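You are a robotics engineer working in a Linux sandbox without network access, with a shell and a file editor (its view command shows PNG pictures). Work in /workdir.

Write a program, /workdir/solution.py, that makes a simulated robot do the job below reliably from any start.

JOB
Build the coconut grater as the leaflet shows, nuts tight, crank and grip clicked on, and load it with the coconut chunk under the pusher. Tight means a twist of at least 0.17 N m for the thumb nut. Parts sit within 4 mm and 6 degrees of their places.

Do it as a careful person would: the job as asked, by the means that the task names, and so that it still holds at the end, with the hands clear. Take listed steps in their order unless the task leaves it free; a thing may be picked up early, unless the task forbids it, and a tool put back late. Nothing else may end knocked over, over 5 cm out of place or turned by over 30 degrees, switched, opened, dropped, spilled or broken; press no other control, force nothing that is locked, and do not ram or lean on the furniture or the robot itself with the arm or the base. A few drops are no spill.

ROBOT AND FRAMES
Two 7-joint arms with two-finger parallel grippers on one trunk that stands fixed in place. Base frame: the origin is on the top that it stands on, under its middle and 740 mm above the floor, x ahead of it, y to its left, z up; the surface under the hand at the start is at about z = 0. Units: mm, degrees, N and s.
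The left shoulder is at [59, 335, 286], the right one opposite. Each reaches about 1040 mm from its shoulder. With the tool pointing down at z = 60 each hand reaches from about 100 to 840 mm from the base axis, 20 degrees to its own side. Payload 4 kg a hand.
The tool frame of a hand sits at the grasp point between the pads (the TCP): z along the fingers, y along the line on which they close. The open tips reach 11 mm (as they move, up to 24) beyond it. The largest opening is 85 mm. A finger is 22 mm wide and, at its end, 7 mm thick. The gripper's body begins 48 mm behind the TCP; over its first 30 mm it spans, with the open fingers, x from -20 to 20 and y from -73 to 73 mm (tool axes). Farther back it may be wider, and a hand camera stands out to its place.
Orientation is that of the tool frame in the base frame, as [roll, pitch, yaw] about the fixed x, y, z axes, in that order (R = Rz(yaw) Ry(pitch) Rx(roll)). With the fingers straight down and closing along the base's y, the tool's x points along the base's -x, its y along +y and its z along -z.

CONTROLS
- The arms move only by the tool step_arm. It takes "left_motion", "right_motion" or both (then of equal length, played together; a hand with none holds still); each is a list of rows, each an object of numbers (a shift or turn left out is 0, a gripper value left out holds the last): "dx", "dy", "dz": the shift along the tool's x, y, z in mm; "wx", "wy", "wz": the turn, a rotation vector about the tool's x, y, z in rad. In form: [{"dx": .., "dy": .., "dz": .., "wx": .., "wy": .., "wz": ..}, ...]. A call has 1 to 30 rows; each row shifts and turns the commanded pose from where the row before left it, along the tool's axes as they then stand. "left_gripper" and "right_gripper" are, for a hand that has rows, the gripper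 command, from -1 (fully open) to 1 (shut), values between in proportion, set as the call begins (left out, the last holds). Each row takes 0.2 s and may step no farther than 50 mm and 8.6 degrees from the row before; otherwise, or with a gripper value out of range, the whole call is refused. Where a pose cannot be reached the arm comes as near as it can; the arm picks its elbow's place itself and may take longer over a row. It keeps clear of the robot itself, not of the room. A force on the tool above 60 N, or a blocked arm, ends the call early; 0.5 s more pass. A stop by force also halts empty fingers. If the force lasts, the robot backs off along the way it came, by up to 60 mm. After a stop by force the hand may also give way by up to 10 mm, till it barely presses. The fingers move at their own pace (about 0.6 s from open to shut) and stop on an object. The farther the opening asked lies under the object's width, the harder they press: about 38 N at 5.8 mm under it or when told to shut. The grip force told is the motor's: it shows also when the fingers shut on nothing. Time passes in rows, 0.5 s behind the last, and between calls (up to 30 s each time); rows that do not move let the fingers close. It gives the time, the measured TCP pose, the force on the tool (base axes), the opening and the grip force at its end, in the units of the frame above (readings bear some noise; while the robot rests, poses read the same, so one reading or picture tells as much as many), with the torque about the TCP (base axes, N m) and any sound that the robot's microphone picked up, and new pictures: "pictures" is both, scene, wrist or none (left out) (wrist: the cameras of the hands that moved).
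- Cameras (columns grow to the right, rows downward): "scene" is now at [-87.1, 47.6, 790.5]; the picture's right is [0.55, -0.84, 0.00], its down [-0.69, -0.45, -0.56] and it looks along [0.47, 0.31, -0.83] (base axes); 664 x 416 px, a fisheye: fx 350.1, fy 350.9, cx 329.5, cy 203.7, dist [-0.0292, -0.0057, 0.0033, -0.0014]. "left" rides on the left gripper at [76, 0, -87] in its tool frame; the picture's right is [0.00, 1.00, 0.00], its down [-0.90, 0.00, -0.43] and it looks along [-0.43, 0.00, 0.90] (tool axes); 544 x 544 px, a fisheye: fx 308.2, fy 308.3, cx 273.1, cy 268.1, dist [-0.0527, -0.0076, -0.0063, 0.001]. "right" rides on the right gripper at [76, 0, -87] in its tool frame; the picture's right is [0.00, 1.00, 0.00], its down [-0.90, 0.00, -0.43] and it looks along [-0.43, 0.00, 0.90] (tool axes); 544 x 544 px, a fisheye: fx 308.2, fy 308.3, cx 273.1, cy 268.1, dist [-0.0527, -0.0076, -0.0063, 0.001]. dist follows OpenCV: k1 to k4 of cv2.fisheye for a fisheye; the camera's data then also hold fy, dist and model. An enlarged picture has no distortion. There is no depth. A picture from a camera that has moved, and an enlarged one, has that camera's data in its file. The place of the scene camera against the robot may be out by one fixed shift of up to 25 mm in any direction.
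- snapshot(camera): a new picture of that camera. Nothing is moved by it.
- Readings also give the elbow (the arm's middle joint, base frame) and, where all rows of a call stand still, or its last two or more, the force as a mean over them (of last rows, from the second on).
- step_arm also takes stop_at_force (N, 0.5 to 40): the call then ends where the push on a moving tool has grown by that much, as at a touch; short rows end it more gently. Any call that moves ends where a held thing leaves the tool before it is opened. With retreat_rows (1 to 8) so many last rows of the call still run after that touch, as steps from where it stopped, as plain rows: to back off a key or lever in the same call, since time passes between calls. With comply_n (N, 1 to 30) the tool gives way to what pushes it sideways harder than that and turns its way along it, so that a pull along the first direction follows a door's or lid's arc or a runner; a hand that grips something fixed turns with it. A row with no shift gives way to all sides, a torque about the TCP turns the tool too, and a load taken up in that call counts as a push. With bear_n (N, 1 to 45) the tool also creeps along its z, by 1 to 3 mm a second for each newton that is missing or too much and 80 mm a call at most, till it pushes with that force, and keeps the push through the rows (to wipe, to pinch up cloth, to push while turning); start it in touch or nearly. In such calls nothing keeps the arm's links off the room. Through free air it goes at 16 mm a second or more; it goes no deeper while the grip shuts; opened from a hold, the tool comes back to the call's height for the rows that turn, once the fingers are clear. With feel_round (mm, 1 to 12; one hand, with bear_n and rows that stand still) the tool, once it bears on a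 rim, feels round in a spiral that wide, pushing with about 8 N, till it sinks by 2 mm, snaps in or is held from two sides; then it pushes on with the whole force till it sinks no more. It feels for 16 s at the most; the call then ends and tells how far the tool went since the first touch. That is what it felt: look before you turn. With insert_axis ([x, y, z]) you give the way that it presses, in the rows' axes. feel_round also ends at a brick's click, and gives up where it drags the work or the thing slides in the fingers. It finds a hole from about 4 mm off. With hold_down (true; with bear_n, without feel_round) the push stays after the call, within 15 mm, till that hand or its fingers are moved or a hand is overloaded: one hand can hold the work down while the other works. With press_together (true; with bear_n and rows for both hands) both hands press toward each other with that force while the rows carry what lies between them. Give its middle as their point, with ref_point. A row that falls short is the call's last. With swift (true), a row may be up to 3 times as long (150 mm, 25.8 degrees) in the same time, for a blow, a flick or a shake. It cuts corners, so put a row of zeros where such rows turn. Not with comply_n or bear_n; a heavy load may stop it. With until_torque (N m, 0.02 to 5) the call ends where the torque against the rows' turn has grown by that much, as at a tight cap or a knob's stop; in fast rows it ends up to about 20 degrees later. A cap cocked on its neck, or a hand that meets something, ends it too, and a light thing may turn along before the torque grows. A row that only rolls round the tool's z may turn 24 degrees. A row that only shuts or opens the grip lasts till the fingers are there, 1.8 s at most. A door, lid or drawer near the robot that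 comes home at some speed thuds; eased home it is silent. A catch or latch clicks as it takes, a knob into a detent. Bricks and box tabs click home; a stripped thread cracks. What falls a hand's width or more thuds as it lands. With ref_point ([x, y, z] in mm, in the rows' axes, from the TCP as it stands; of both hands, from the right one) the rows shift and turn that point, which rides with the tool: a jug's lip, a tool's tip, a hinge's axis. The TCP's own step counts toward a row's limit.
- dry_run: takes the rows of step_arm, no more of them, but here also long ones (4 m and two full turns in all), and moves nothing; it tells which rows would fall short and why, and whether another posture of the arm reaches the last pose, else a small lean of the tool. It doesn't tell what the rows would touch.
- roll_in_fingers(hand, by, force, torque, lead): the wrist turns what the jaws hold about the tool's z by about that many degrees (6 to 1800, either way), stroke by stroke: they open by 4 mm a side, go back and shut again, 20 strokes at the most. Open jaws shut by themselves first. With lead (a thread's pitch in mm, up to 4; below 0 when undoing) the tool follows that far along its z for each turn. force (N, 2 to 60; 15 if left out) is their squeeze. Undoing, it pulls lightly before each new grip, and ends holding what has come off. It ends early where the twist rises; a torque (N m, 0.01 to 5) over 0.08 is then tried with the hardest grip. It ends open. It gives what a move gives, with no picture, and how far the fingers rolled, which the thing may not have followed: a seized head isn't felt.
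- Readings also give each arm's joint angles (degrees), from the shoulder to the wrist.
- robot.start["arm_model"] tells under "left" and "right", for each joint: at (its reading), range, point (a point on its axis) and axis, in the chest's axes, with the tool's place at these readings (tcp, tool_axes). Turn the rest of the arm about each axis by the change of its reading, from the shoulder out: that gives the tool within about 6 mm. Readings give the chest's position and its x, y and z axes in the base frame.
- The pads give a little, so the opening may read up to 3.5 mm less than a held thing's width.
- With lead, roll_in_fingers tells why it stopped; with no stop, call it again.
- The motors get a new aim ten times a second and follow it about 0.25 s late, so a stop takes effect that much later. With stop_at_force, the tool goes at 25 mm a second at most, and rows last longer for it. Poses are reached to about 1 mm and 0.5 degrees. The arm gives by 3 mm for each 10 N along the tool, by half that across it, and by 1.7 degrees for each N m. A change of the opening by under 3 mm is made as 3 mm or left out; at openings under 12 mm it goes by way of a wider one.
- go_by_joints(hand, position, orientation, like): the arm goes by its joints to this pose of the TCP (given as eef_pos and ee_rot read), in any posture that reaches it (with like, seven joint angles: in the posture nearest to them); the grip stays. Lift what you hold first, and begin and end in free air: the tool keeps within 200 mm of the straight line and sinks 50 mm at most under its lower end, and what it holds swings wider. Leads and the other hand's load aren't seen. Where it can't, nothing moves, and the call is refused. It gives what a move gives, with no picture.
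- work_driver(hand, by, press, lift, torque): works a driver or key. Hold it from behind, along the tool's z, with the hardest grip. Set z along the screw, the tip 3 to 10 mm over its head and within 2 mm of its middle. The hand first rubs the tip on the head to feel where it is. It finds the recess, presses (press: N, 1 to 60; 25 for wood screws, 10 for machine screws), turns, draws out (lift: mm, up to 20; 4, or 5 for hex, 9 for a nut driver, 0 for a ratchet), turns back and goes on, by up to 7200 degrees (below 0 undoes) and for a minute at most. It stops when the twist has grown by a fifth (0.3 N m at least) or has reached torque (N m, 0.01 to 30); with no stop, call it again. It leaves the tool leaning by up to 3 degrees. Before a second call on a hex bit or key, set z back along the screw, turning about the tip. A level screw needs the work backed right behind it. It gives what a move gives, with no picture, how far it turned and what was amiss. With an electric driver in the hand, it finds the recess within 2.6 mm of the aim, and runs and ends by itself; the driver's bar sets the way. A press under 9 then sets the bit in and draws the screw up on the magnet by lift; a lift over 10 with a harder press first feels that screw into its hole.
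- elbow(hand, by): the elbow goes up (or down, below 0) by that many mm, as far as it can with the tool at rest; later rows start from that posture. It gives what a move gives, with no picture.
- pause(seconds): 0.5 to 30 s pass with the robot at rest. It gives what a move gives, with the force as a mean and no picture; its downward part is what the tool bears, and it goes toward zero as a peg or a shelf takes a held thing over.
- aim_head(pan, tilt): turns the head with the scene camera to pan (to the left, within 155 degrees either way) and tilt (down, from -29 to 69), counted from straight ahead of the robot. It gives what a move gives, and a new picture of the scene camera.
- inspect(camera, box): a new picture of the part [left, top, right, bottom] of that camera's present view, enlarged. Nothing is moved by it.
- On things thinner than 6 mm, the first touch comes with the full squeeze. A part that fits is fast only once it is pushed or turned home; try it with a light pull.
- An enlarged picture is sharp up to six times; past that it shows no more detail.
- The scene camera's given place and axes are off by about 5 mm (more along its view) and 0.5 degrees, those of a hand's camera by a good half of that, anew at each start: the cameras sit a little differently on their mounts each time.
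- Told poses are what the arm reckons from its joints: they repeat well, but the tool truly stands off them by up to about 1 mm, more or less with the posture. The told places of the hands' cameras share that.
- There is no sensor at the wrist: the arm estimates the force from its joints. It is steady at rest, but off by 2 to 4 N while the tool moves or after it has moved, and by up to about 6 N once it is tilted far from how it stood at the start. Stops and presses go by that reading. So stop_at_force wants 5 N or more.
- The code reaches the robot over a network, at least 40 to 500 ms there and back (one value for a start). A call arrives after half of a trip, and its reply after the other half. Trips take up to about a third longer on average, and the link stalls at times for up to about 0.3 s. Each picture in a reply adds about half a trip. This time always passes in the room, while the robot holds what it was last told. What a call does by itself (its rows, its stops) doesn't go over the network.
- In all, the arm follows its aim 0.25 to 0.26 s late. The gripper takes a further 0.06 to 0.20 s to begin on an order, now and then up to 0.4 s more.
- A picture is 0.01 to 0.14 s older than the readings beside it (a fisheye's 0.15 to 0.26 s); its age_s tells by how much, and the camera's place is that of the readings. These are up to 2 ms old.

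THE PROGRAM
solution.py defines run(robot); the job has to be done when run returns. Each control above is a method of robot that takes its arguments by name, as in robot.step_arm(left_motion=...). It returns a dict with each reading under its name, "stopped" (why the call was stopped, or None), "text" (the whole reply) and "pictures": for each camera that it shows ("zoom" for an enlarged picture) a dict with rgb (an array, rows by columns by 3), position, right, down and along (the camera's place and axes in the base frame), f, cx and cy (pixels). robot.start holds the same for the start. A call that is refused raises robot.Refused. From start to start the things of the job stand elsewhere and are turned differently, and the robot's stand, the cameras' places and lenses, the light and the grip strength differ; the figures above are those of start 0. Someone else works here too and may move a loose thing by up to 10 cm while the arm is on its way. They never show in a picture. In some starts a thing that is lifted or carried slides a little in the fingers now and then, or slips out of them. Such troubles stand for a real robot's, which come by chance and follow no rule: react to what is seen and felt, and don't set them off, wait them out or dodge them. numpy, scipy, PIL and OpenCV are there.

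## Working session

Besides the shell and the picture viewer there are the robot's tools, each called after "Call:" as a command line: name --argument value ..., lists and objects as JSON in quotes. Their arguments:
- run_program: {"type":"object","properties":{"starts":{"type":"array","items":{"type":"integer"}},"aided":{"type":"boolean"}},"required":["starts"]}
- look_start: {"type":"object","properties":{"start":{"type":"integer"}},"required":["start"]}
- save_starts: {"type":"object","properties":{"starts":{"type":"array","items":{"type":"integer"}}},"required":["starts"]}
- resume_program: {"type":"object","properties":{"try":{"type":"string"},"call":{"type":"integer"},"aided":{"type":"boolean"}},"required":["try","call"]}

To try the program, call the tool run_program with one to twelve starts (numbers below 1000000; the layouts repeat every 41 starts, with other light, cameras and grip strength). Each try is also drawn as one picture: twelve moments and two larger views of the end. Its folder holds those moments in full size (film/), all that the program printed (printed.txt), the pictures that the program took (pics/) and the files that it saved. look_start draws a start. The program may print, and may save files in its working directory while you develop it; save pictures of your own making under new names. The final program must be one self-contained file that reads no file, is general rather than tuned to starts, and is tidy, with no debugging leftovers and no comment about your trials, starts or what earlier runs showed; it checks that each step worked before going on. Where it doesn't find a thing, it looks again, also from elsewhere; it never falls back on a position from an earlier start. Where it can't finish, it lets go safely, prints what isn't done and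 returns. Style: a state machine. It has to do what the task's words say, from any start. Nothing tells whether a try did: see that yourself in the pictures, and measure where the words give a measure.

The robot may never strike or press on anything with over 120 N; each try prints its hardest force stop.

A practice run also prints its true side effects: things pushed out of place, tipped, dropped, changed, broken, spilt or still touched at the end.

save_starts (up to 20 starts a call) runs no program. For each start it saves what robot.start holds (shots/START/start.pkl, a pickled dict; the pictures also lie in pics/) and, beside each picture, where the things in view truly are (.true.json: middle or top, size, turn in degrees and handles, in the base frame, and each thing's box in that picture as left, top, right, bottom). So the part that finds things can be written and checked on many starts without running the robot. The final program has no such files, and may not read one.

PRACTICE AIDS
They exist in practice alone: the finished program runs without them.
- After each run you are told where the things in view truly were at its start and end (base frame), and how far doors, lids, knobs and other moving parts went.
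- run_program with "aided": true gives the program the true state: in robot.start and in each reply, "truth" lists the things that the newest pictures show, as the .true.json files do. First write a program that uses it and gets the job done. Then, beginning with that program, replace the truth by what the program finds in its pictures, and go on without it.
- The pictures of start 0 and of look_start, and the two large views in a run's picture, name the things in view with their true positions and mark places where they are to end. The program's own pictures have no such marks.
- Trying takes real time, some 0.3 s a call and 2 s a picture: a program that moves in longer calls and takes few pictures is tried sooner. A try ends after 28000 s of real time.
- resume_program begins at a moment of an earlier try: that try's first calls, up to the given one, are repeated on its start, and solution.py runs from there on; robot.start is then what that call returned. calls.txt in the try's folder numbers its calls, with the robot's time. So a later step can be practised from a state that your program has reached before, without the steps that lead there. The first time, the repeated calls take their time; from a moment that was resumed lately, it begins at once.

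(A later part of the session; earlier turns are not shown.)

```bash
cd /workdir && wc -l src/*.py && ls dev
```

```text
    95 src/a_geom.py
   160 src/b_shapes.py
   260 src/c_parts.py
   212 src/d_view.py
   152 src/e_room.py
   183 src/f_arm.py
   168 src/g_plan.py
   225 src/h2_survey.py
   211 src/h_scene.py
   341 src/i_choice.py
   168 src/j_body.py
   540 src/k_job.py
  2715 total
base.py
build.py
common.py
crankviews.pkl
dims.pkl
dims.py
dims2.pkl
e1.py
e10.py
e11.py
e12.py
e13.py
e14.py
e15.py
e16.py
e17.py
e2.py
e20.py
e21.py
e22.py
e23.py
e24.py
e25.py
e3.py
e4.py
e5.py
e6.py
e7.py
e8.py
e9.py
ed.py
fake.py
fit2.py
fitdims.py
fitfinger.py
hook.py
k_job_old.txt
kin.py
layouts.py
lg.sh
load.py
load2.py
models.py
ortho.py
sheet.py
states.py
t1.py
t10.py
t11.py
t12.py
t13.py
t14.py
t15.py
t16.py
t17.py
t18.py
t19.py
t2.py
t20.py
t21.py
t22.py
t23.py
t24.py
t25.py
t26.py
t27.py
t28.py
t3.py
t30.py
t31.py
t32.py
t33.py
t34.py
t35.py
t36.py
t37.py
t38.py
t39.py
t4.py
t40.py
t41.py
t42.py
t43.py
t5.py
t6.py
t7.py
t8.py
t9.py
truth.py
util.py
```

```bash
cd /workdir && sed -n 1,420p src/k_job.py
```

```text
# ----------------------------------------------------------------------------
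# The job, as a state machine.
# ----------------------------------------------------------------------------

class State(Enum):
    START = auto()
    SURVEY = auto()
    SEARCH = auto()
    STUDY = auto()
    CHOOSE = auto()
    APPROACH = auto()
    GRASP = auto()
    SHIFT_BASE = auto()
    LIFT = auto()
    CARRY = auto()
    SET_DOWN = auto()
    STEADY = auto()
    ALIGN = auto()
    INSERT = auto()
    SCREW = auto()
    CLICK = auto()
    RELEASE = auto()
    VERIFY = auto()
    GO_TO_CRANK = auto()
    TURN_CRANK = auto()
    RECOVER = auto()
    FINISH = auto()
    DONE = auto()


class Job:
    MOST_MISHAPS = 30
    NUT_TORQUE = 0.24

    def __init__(self, robot):
        self.scene = Scene()
        self.body = Body(robot, self.scene)
        self.scout = Scout(self.body, self.scene)
        self.link, self.arms = self.body.link, self.body.arms
        self.part = self.plan = self.home = self.base_goal = self.helper = None
        self.plans = []
        self.mishaps = self.turnings = 0

    def run(self, state=State.START):
        while state is not State.DONE:
            try:
                state = getattr(self, state.name.lower())()
            except Exception as mishap:
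                print(f'{state.name.lower()}: {mishap}')
                self.mishaps += 1
                excess = self.mishaps - self.MOST_MISHAPS
                state = State.RECOVER if excess < 4 else State.FINISH if excess < 7 else State.DONE
        left = [part.kind.label for part in self.scene.parts if not part.fitted]
        print('Not done: ' + ', '.join(left) if left else 'The grater is built and loaded.')

    @property
    def arm(self):
        return self.plan.arm

    # ----- What the states share -----

    def sight(self, view, part, guess, spread, laden=False):
        """Looks for a part near a guess, if laden with all that is fitted on it; tells how well it matches."""
        group, kind = (self.scene.group(part), self.scene.appearance(part)) if laden else ([part], part.kind)
        frame = guess if part.fitted and part.host else None
        found, score = locate([self.scene.screened(view, *group)], kind.shape, guess, spread, frame)
        if score > 0.55 * part.kind.par:
            self.scene.move(part, found)
        return score / part.kind.par

    def sight_seated(self, view, part, slack=0.0):
        """Looks for a fitted part within its play on its seat; the crank may also stand at another angle."""
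        spread = (*np.maximum(part.play[:5], slack), 0 if part.kind.turned else max(part.play[5], slack))
        if part.swings and not self.sight_swing(view, part):
            return 0.0
        return self.sight(view, part, part.target @ turn(Z, part.swung if part.swings else 0), spread, True)

    def sight_swing(self, view, crank):
        """Looks for the crank's handle at every angle that it may have; tells whether one of them stands out."""
        shape = self.scene.appearance(crank).shape.about(self.scene.grip.peg_middle, 38)
        view = self.scene.screened(view, *self.scene.group(crank))
        tried = [locate([view], shape, T, (0.8, 0.8, 1.2, 0, 0, 4), T, seeds=1) for T in crank.swing_range()]
        found, score = max(tried, key=lambda entry: entry[1])
        clear = score > max(0.45, *(other + 0.1 for T, other in tried if gap(T, found)[1] > 18))
        if clear:
            self.scene.move(crank, found)
        return clear

    def sight_peg(self, arm, part):
        """Looks closely at the peg that the part goes onto, and sets the host by it; tells how well it matches."""
        host = part.host
        view = arm.look(apply(host.pose, part.peg_middle + part.peg * np.array([X, -X, Y, -Y, Z, -Z])))
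        freedom = ((0.6, 0.6, 1.2, 0, 0, 2), host.pose) if host.swings else ((1.5, 1.5, 0.4, 0, 0, 0), None)
        found, score = locate([self.scene.screened(view, host)], host.kind.shape.about(part.peg_middle, part.peg), host.pose, *freedom)
        if score > 0.5:
            self.scene.move(host, found)
        return score

    def sight_hold(self, view):
        """Finds how the part lies in the fingers; tells whether that is still near enough to the grasp meant."""
        part, arm = self.part, self.arm
        if not self.holding():
            raise Mishap(f'the {part.kind.label} has left the fingers')
        part.pose = arm.tool @ part.held
        view = self.scene.screened(view, part)
        pinch = arm.tool @ shift(0, 0, tip_reach(arm.width) - 8)
        found, score = locate([view], part.kind.shape, part.pose, (1.5, 0.7, 1, 1, 2, 1), pinch)
        if score < 0.85 * part.kind.par:
            slid, better = locate([view], part.kind.shape, part.pose, (6, 0.7, 7, 1, 17, 1), pinch, seeds=6)
            found = slid if better > score + 0.08 else found
        part.pose, part.held = found, inverse(arm.tool) @ found
        arm.load = cover(part.kind.solids, part.held)
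        distance, angle = gap(pinch, found @ self.plan.grasp.tool @ inverse(arm.tool) @ pinch)
        return distance < 4.5 and angle < 9

    def holding(self):
        return self.arm.width > max(self.plan.grasp.width - 4, 2) and self.arm.reading('grip_force') > 5

    def let_go(self):
        """Opens the fingers where they are and draws them back."""
        arm, tool = self.arm, self.arm.tool
        arm.follow(paced(arm.aim, tool, 4) + [tool])
        arm.set_jaws(self.plan.grasp.opening)
        self.part.held, arm.load, arm.way_out = None, np.zeros((0, 4)), [tool @ LOOK]
        arm.glide(tool @ shift(0, 0, -30), stride=10)
        arm.glide(tool @ LOOK)
        arm.way_out = []

    def let_go_of_chute(self):
        if self.helper:
            arm, grasp, self.helper = self.helper.arm, self.helper.grasp, None
            tool = self.scene.hood.ideal @ grasp.tool
            if gap(arm.tool, tool)[0] < 15:
                arm.follow(paced(arm.aim, tool, 4) + [tool])
            arm.set_jaws(grasp.opening)
            arm.back_out()

    def lead_round(self):
        """Leads the crank's handle round to where it hangs, and on by as much as a stiff crank lags behind."""
        arm, crank, offsets = self.arm, self.scene.grip.host, handle_arc(self.scene.grip)
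        arc = [moved(arm.aim, offset - offsets[0]) for offset in offsets]
        rows = [T for A, B in zip(arc, arc[1:]) for T in paced(A, B, 4.5)]
        if not arm.follow(rows + rows[-1:], stop_at_force=35) and self.holding():
            onward = unit(offsets[-1] - offsets[-2])
            beyond = moved(arm.aim, onward * np.clip(-arm.force @ onward - 1.5, 0, 10))
            arm.follow(paced(arm.aim, beyond, 3) + [beyond])
            self.scene.move(crank, crank.pose @ turn(Z, -crank.swung))

    def lose(self, part):
        part.lost, self.scout.sightings = True, []

    def fail(self, what):
        self.part.failures.append((self.arm.side, self.plan.grasp))
        raise Mishap(f'the {self.part.kind.label} {what}')

    # ----- Finding the parts -----

    def start(self):
        """Parks the arms, finds how their cameras sit, and from them the table's edges."""
        ys = [arm.tool[1, 3] for arm in self.arms]
        self.scene.furnish(np.linspace(min(-425, ys[1] - 90), max(442, ys[0] + 90), 6), np.full(6, 490.0))
        if not self.body.park_both():
            raise Mishap('the arms find no way to their rests')
        for arm in self.arms:
            if arm.width < OPEN - 2:
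                arm.set_jaws(OPEN)
            if not (arm.calibrate() or arm.calibrate()):
                print(f'the {arm.side} camera is used as told')
        self.scene.furnish(*table_edges([self.scout.overview(arm) for arm in self.arms]))
        return State.SURVEY

    def survey(self):
        """Looks over the whole table for the parts, and for how high everything else stands."""
        overviews = [self.scout.look_over(target, 470, Z) for target in self.scene.lookouts]
        if sum(overview is not None for overview in overviews) < 5:
            raise Mishap('the table cannot be looked over')
        self.scene.heights = heights([overview for overview in overviews if overview], self.scene.area)
        self.scout.assign()
        return State.CHOOSE

    def search(self):
        """Looks for a missing part: where it was last, on the plate, then all over the table, from above and aslant."""
        scene, scout = self.scene, self.scout
        part = next(part for part in scene.parts if part.lost)
        slants = [Z, apply(turn(X, 30), Z), apply(turn(X, -30), Z)]
        places, first = scene.lookouts, []
        if part.pose is not None:
            last = np.append(part.middle[:2], 20)
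            places = sorted(places, key=lambda place: np.linalg.norm(place - last))
            first = [partial(scout.look_over, last, 420, slant, True) for slant in slants[:2]]
        looks = [partial(scout.look_over, place, 430, slant, part.pose is not None or slant is not Z)
                 for slant in slants for place in places]
        if first and scene.base.known:
            sides = [partial(scout.look_over_plate, scene.base.pose[:3, :3] @ (0.3, side, 1.4)) for side in (-1, 1)]
            looks = sides + looks if np.linalg.norm(last - scene.base.middle) < 230 else looks + sides
        for look in first + looks:
            if scout.assign():
                return State.CHOOSE
            look()
        return State.CHOOSE if scout.assign() else State.FINISH

    def study(self):
        doubtful = [part for part in self.scene.parts if part.doubtful]
        part = min(doubtful, key=lambda p: min(np.linalg.norm(arm.tool[:3, 3] - p.middle) + 200 * arm.resting for arm in self.arms))
        if not self.scout.study(part):
            self.scene.decoys.append(Sighting(part.kind, part.pose))
            part.lost = True
            self.scene.sort_clutter()
        part.doubtful, part.rivals = False, []
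        return State.CHOOSE

    # ----- Fetching -----

    def errands(self):
        """The parts that might be fetched next, the most pressing first."""
        scene, due = self.scene, self.scene.due
        if due is scene.parts[1] and not scene.base.checked:
            self.base_goal = better_base(scene, self.arms) if scene.base.moves < 2 else None
            scene.base.checked = True
        if self.base_goal is not None:
            yield from in_the_way(scene, self.base_goal)
            yield scene.base
            self.base_goal = None
        for part in scene.parts:
            if not part.fitted and part is not due and not part.checked and cornered(scene, part, self.arms):
                yield part
        yield due
        yield from blockers(scene, due, self.arms)

    def choose(self):
        if any(part.doubtful for part in self.scene.parts):
            return State.STUDY
        if any(part.lost for part in self.scene.parts):
            return State.SEARCH
        grip = self.scene.grip
        askew, tries = (4, 4) if grip.fitted else (10, 2)
        if grip.host.fitted and abs(grip.host.swung) > askew and self.turnings < tries:
            return State.GO_TO_CRANK
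        for part in self.errands() if self.scene.due else ():
            self.plans = Planner(self.scene, part, self.arms).fetch_plans()
            if self.plans:
                self.part = part
                return State.APPROACH
        return State.FINISH

    def approach(self):
        for self.plan in self.plans:
            if self.body.reach(self.arm, self.plan.first):
                return State.GRASP
            self.part.failures.append((self.arm.side, self.plan.grasp))
        raise Mishap(f'there is no way to the {self.part.kind.label}')

    def grasp(self):
        """Closes in on the part in two steps, looking before each, and grips it."""
        part, arm, grasp = self.part, self.arm, self.plan.grasp
        arm.set_jaws(grasp.opening)
        arm.way_out = [arm.tool]
        for slack, least in ((4, 0.66), (1.2, 0.55)):
            if self.sight(arm.look(part.corners()), part, part.pose, on_table(part.kind, part.pose, slack, 1.3 * slack)) < least:
                self.lose(part)
                self.fail('is not where it was')
            tool = part.pose @ self.plan.turned @ grasp.tool
            if slack > 2:
                arm.glide(tool @ shift(0, 0, -45))
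        if arm.feel(tool, 10) and gap(arm.tool, tool)[0] > 2:
            self.lose(part)
            self.fail('or something beside it met the fingers')
        arm.set_jaws(grasp.width - 3 if part.kind.delicate else 0)
        if not self.holding():
            arm.follow([arm.aim] * 2)
        if not self.holding() or arm.width > grasp.width + 4:
            self.lose(part)
            self.fail('is not between the fingers')
        if part is self.scene.base:
            return State.SHIFT_BASE
        arm.way_out = [drawn_out(part, arm.aim)]
        part.pose = part.pose @ self.plan.turned
        part.held = inverse(arm.tool) @ part.pose
        arm.load = cover(part.kind.solids, part.held)
        return State.LIFT

    def shift_base(self):
        """Slides the base a little, to where there is room for the crank."""
        base, arm = self.part, self.arm
        goal = self.base_goal @ inverse(base.pose) @ arm.aim
        arm.follow(paced(arm.aim, moved(arm.aim, 3 * Z), 2) + paced(moved(arm.aim, 3 * Z), moved(goal, 3 * Z), 4) + [goal] * 2)
        self.scene.move(base, self.base_goal)
        self.base_goal, base.doubtful = None, True
        base.moves += 1
        self.let_go()
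        for part in self.scene.parts:
            part.checked = False
        return State.CHOOSE

    def lift(self):
        top = self.arm.way_out[0]
        self.arm.glide(between(self.arm.aim, top, [0.2])[0], stride=8)
        self.arm.glide(top)
        self.arm.way_out = []
        return State.CARRY

    def carry(self):
        """Takes the part over its seat, or over a free spot if it has to be gripped anew."""
        part, arm, grasp = self.part, self.arm, self.plan.grasp
        firm = self.sight_hold(arm.look(part.corners(arm.tool @ part.held)))
        fitting = grasp.fitting and firm and part.misses < 4 and self.scene.base.known and self.mishaps < self.MOST_MISHAPS
        for plan in Planner(self.scene, part, self.arms).carry_plans(arm, replace(grasp, tool=inverse(part.held), fitting=fitting)):
            if self.body.reach(arm, plan.first):
                self.plan = replace(plan, grasp=grasp)
                return State.SET_DOWN if plan.spot is not None else State.STEADY if plan.helper else State.ALIGN
        raise Mishap(f'there is no way to carry the {part.kind.label}')

    def set_down(self):
        part, arm = self.part, self.arm
        before = part.held
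        self.sight_hold(arm.look(part.corners(arm.tool @ part.held)))
        if gap(before, part.held)[1] > 8:
            return State.CARRY
        spot = self.plan.spot @ self.plan.turned
        tool = spot @ inverse(part.held)
        arm.way_out = [arm.tool]
        arm.glide(moved(tool, 25 * Z))
        arm.feel(moved(tool, -2 * Z), 7, 3.5)
        part.pose, part.checked, part.misses = spot, False, 0
        part.moves += 1
        self.let_go()
        if self.sight(arm.look(part.corners()), part, spot, on_table(part.kind, spot, 6, 10)) < 0.66:
            self.lose(part)
        return State.CHOOSE if self.mishaps < self.MOST_MISHAPS and part.moves < 10 else State.FINISH

    # ----- Fitting -----

    def steady(self):
        """The other hand grips the chute, which squares the grater's head, and bears down on it."""
        plan, base = self.plan.helper, self.scene.base
        arm = plan.arm
        if not self.body.travel(arm, plan.first):
            self.fail('leaves the other hand no way to the chute')
        arm.set_jaws(plan.grasp.opening)
        self.sight_base(arm)
        tool = self.scene.hood.ideal @ plan.grasp.tool
        self.helper, arm.way_out = plan, [arm.tool]
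        arm.glide(tool @ shift(0, 0, -45))
        if arm.feel(tool, 10) and gap(arm.tool, tool)[0] > 4:
            raise Mishap('the fingers met the chute')
        arm.set_jaws(0)
        if abs(arm.width - plan.grasp.width) > 4:
            raise Mishap('the chute is not between the fingers')
        arm.follow([moved(tool, -depth * Z) for depth in (2, 4, 6, 8, 8)])
        return State.TURN_CRANK if self.part.fitted else State.ALIGN

    def sight_base(self, arm):
        """Checks that the grater stands where it did, and follows it if it has slid; tells how well it matches."""
        base = self.scene.base
        view = arm.look(base.corners())
        merit = self.sight(view, base, base.pose, base.play)
        if merit < 0.55 and self.sight(view, base, base.pose, (12, 12, 0, 0, 0, 6), True) > 0.55:
            merit = self.sight(view, base, base.pose, base.play)
        return merit

    def align(self):
        """Finds how the part lies in the fingers and, from there or from close by, where its seat is."""
        part, arm, host, other = self.part, self.arm, self.part.host, self.body.other(self.arm)
        held, target, hover = part.held, part.target, arm.aim
        if not self.sight_hold(arm.look(part.corners(arm.tool @ held))) or gap(held, part.held)[1] > 5:
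            self.let_go_of_chute()
            return State.CARRY
        merits = [1.0 if self.helper else self.sight_base(arm)]
        if part.peg:
            arm.way_out = [hover]
            arm.glide(peek(arm, part, self.scene.around() + self.scene.built() + arm_solids(other, other.joints)))
            part.pose = arm.tool @ part.held
        view = arm.look(np.concatenate([host.extent(), part.corners(part.target)]))
        merits += [self.sight_seated(view, p) for p in host.lineage[1:]]
        merits.append(self.sight(view, host, host.pose, (0.7, 0.7, 0.3, 0.3, 0.3, 0 if host.kind.turned else 0.7)))
        if part.peg:
            self.sight_peg(arm, part)
            arm.glide(hover)
        if max(merits) < 0.55:
            self.lose(self.scene.base)
            raise Mishap('the grater is not where it was')
        if gap(target, part.target)[0] > 15:
            raise Mishap(f'the {host.kind.label} has moved')
        return State.INSERT

    def insert(self):
        """Feels the part into its seat; after a miss it aims a little to one side."""
        part, arm, way, base = self.part, self.arm, self.part.inward, self.scene.base
        aside = swing(Z, way)[:3, :3] @ level(137.5 * len(part.failures)) * (1.2 if part.misses > 1 else 0)
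        self.home = moved(part.target @ self.plan.turned @ inverse(part.held), aside)
        if part.fastening == 'screws':
            self.home = self.home @ part.held @ turn(Z, STROKE) @ inverse(part.held)
        hover, before, end, _ = fit_path(part, self.home)
        arm.way_out = [hover]
        arm.glide(before)
        arm.way_out = [before, hover]
        if part.host is base:
            stood, part.pose = base.pose, arm.tool @ part.held
            if self.sight_base(arm) < 0.45 or gap(stood, base.pose)[0] > 8:
                raise Mishap('the base has moved')
        self.link.heard = ''
        near, beyond = moved(end, -3 * way), moved(end, (0 if part.fastening == 'drops' else 4) * way)
        arm.follow(paced(before, near, 2.5 if part.fastening == 'screws' else 3.5) + paced(near, beyond, 1.2), stop_at_force=8)
        short = (end - arm.tool)[:3, 3] @ way
        if not self.holding() or short > {'screws': 8, 'clicks': 6}.get(part.fastening, 5):
            part.misses += 1
            self.fail(f'stopped {short:.0f} mm short of its seat')
        if part.fastening == 'rests' and short > 0:
            arm.follow(paced(arm.aim, moved(arm.aim, (short + 0.5) * way), 1.5))
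        return {'screws': State.SCREW, 'clicks': State.CLICK}.get(part.fastening, State.RELEASE)

    def screw(self):
        """Runs the nut down in light strokes that slip when it is snug, then tightens it to a measured twist."""
        part, arm, opening = self.part, self.arm, self.plan.grasp.width + 8
        height = (self.home - arm.tool)[:3, 3] @ part.inward
        square = moved(part.target @ self.plan.turned @ self.plan.grasp.tool, -part.inward * (height - 1.5))

        def at(*shares):
            return [square @ turn(Z, STROKE * share) for share in shares]
```

```bash
cd /workdir && sed -n 420,545p src/k_job.py
```

```text
        arm.follow(paced(arm.aim, *at(-1), 2) + at(-1, -2 / 3, -1 / 3, 0, 1 / 3, 2 / 3, 1))
        for strokes in (43, 8, 8, 16):
            for _ in range(strokes):
                arm.follow(between(arm.aim, *at(-1), (0, 1 / 3, 2 / 3, 1)), opening)
                arm.follow(at(-1, -1 / 3, 1 / 3, 1), self.plan.grasp.width - 2.5)
            arm.follow(at(1, 1 / 3, -1 / 3, -1, -1), opening)
            reply = self.link.call('roll_in_fingers', hand=arm.side, by=1.7 * STROKE, torque=self.NUT_TORQUE, lead=1)
            arm.aim = arm.tool
            tight = 'rose to the torque' in reply['text']
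            if tight:
                break
        arm.glide(*at(0))
        if not tight:
            self.let_go()
            part.pose = moved(part.target, -part.inward * height)
            self.fail('does not get tight')
        return State.RELEASE

    def click(self):
        """Pushes harder step by step until the part snaps on; the grip then leads the crank to where it hangs."""
        part, arm, way = self.part, self.arm, self.part.inward
        start = arm.aim
        for depth in np.arange(2.5, 46, 2.5):
            spent = -arm.force @ way > 52 or (arm.tool - self.home)[:3, 3] @ way > 13
            if 'snap' in self.link.heard or spent or arm.follow([moved(start, way * depth)] * 3):
                break
        arm.follow(paced(arm.aim, self.home, 4) + [self.home] * 2)
        if 'snap' not in self.link.heard and not arm.feel(moved(self.home, -9 * way), 8, 2):
            part.misses += 2
            self.fail('does not click on')
        if part.host.swings and 1.5 < abs(part.host.swung) < 15:
            self.lead_round()
        return State.RELEASE

    def release(self):
        self.part.pose = self.part.target @ (self.plan.turned if self.part.swings else np.eye(4))
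        self.let_go()
        self.part.fitted = True
        self.let_go_of_chute()
        return State.VERIFY

    def seated(self, view):
        """Tells whether the picture shows the part on its seat."""
        part = self.part
        for p in part.host.lineage[1:]:
            self.sight_seated(view, p)
        return self.sight_seated(view, part, 1.5) > 0.6 and gap(part.pose, part.target)[0] < 3.5

    def verify(self):
        part, arm = self.part, self.arm
        for slant in (None, Z, part.host.pose[:3, :3] @ unit((1, 1, 1.5)), part.host.pose[:3, :3] @ unit((1, -1, 1.5))):
            arm = arm if slant is None else self.body.see(part.middle, 290, [slant])
            if arm and self.seated(arm.look(np.concatenate([part.extent(), part.host.extent()]))):
                return State.CHOOSE
        part.fitted = False
        self.lose(part)
        self.fail('is not on its seat')

    def go_to_crank(self):
        self.part = self.scene.grip.host
        self.turnings += 1
        for self.plan in Planner(self.scene, self.part, self.arms).swing_plans():
            if self.body.reach(self.arm, self.plan.first):
                return State.STEADY
        return State.CHOOSE

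    def turn_crank(self):
        """Takes the crank by its handle and leads it round till it hangs."""
        grip, crank, arm, grasp = self.scene.grip, self.part, self.arm, self.plan.grasp
        swung = crank.swung
        arm.set_jaws(grasp.opening)
        if self.seated(arm.look(np.concatenate([crank.extent(), crank.host.extent()]))) and abs(crank.swung - swung) < 10:
            tool = pose(grip.target[:3, 3], grip.ideal[:3, :3]) @ self.plan.turned @ grasp.tool
            arm.way_out = [arm.tool]
            arm.glide(tool @ shift(0, 0, -40))
            arm.feel(tool, 10)
            arm.set_jaws(grasp.width - 4)
            if self.holding():
                self.lead_round()
            self.let_go()
            self.seated(arm.look(np.concatenate([crank.extent(), crank.host.extent()])))
        self.let_go_of_chute()
        return State.CHOOSE

    # ----- Mishaps, and the end -----

    def recover(self):
        """Gets the hands clear, and goes on with what is still held or else with a fresh look."""
        part = self.part
        for arm in self.arms:
            arm.aim = arm.tool
        if self.scene.heights is None:
            return State.START if self.mishaps < 3 else State.FINISH
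        if part and part.held is not None and not self.holding():
            part.pose = moved(self.arm.tool @ part.held, -(self.arm.tool[2, 3] - 20) * Z)
            part.held, self.arm.load = None, np.zeros((0, 4))
            self.lose(part)
        if self.plan:
            if part.held is None:
                self.arm.set_jaws(self.plan.grasp.opening)
            if not self.arm.back_out() and part.held is not None:
                self.part.pose = self.arm.tool @ part.held
                self.let_go()
            self.let_go_of_chute()
        if part and part.held is not None:
            return State.CARRY
        return State.CHOOSE if self.mishaps < self.MOST_MISHAPS else State.FINISH

    def finish(self):
        """Lowers what is still held till it touches down, lets go of everything and parks the arms."""
        self.let_go_of_chute()
        if self.part and self.part.held is not None:
            self.arm.feel(moved(self.arm.tool, -self.arm.tool[2, 3] * Z), 7)
            self.let_go()
        self.body.park_both()
        return State.DONE


def run(robot):
    Job(robot).run()
```

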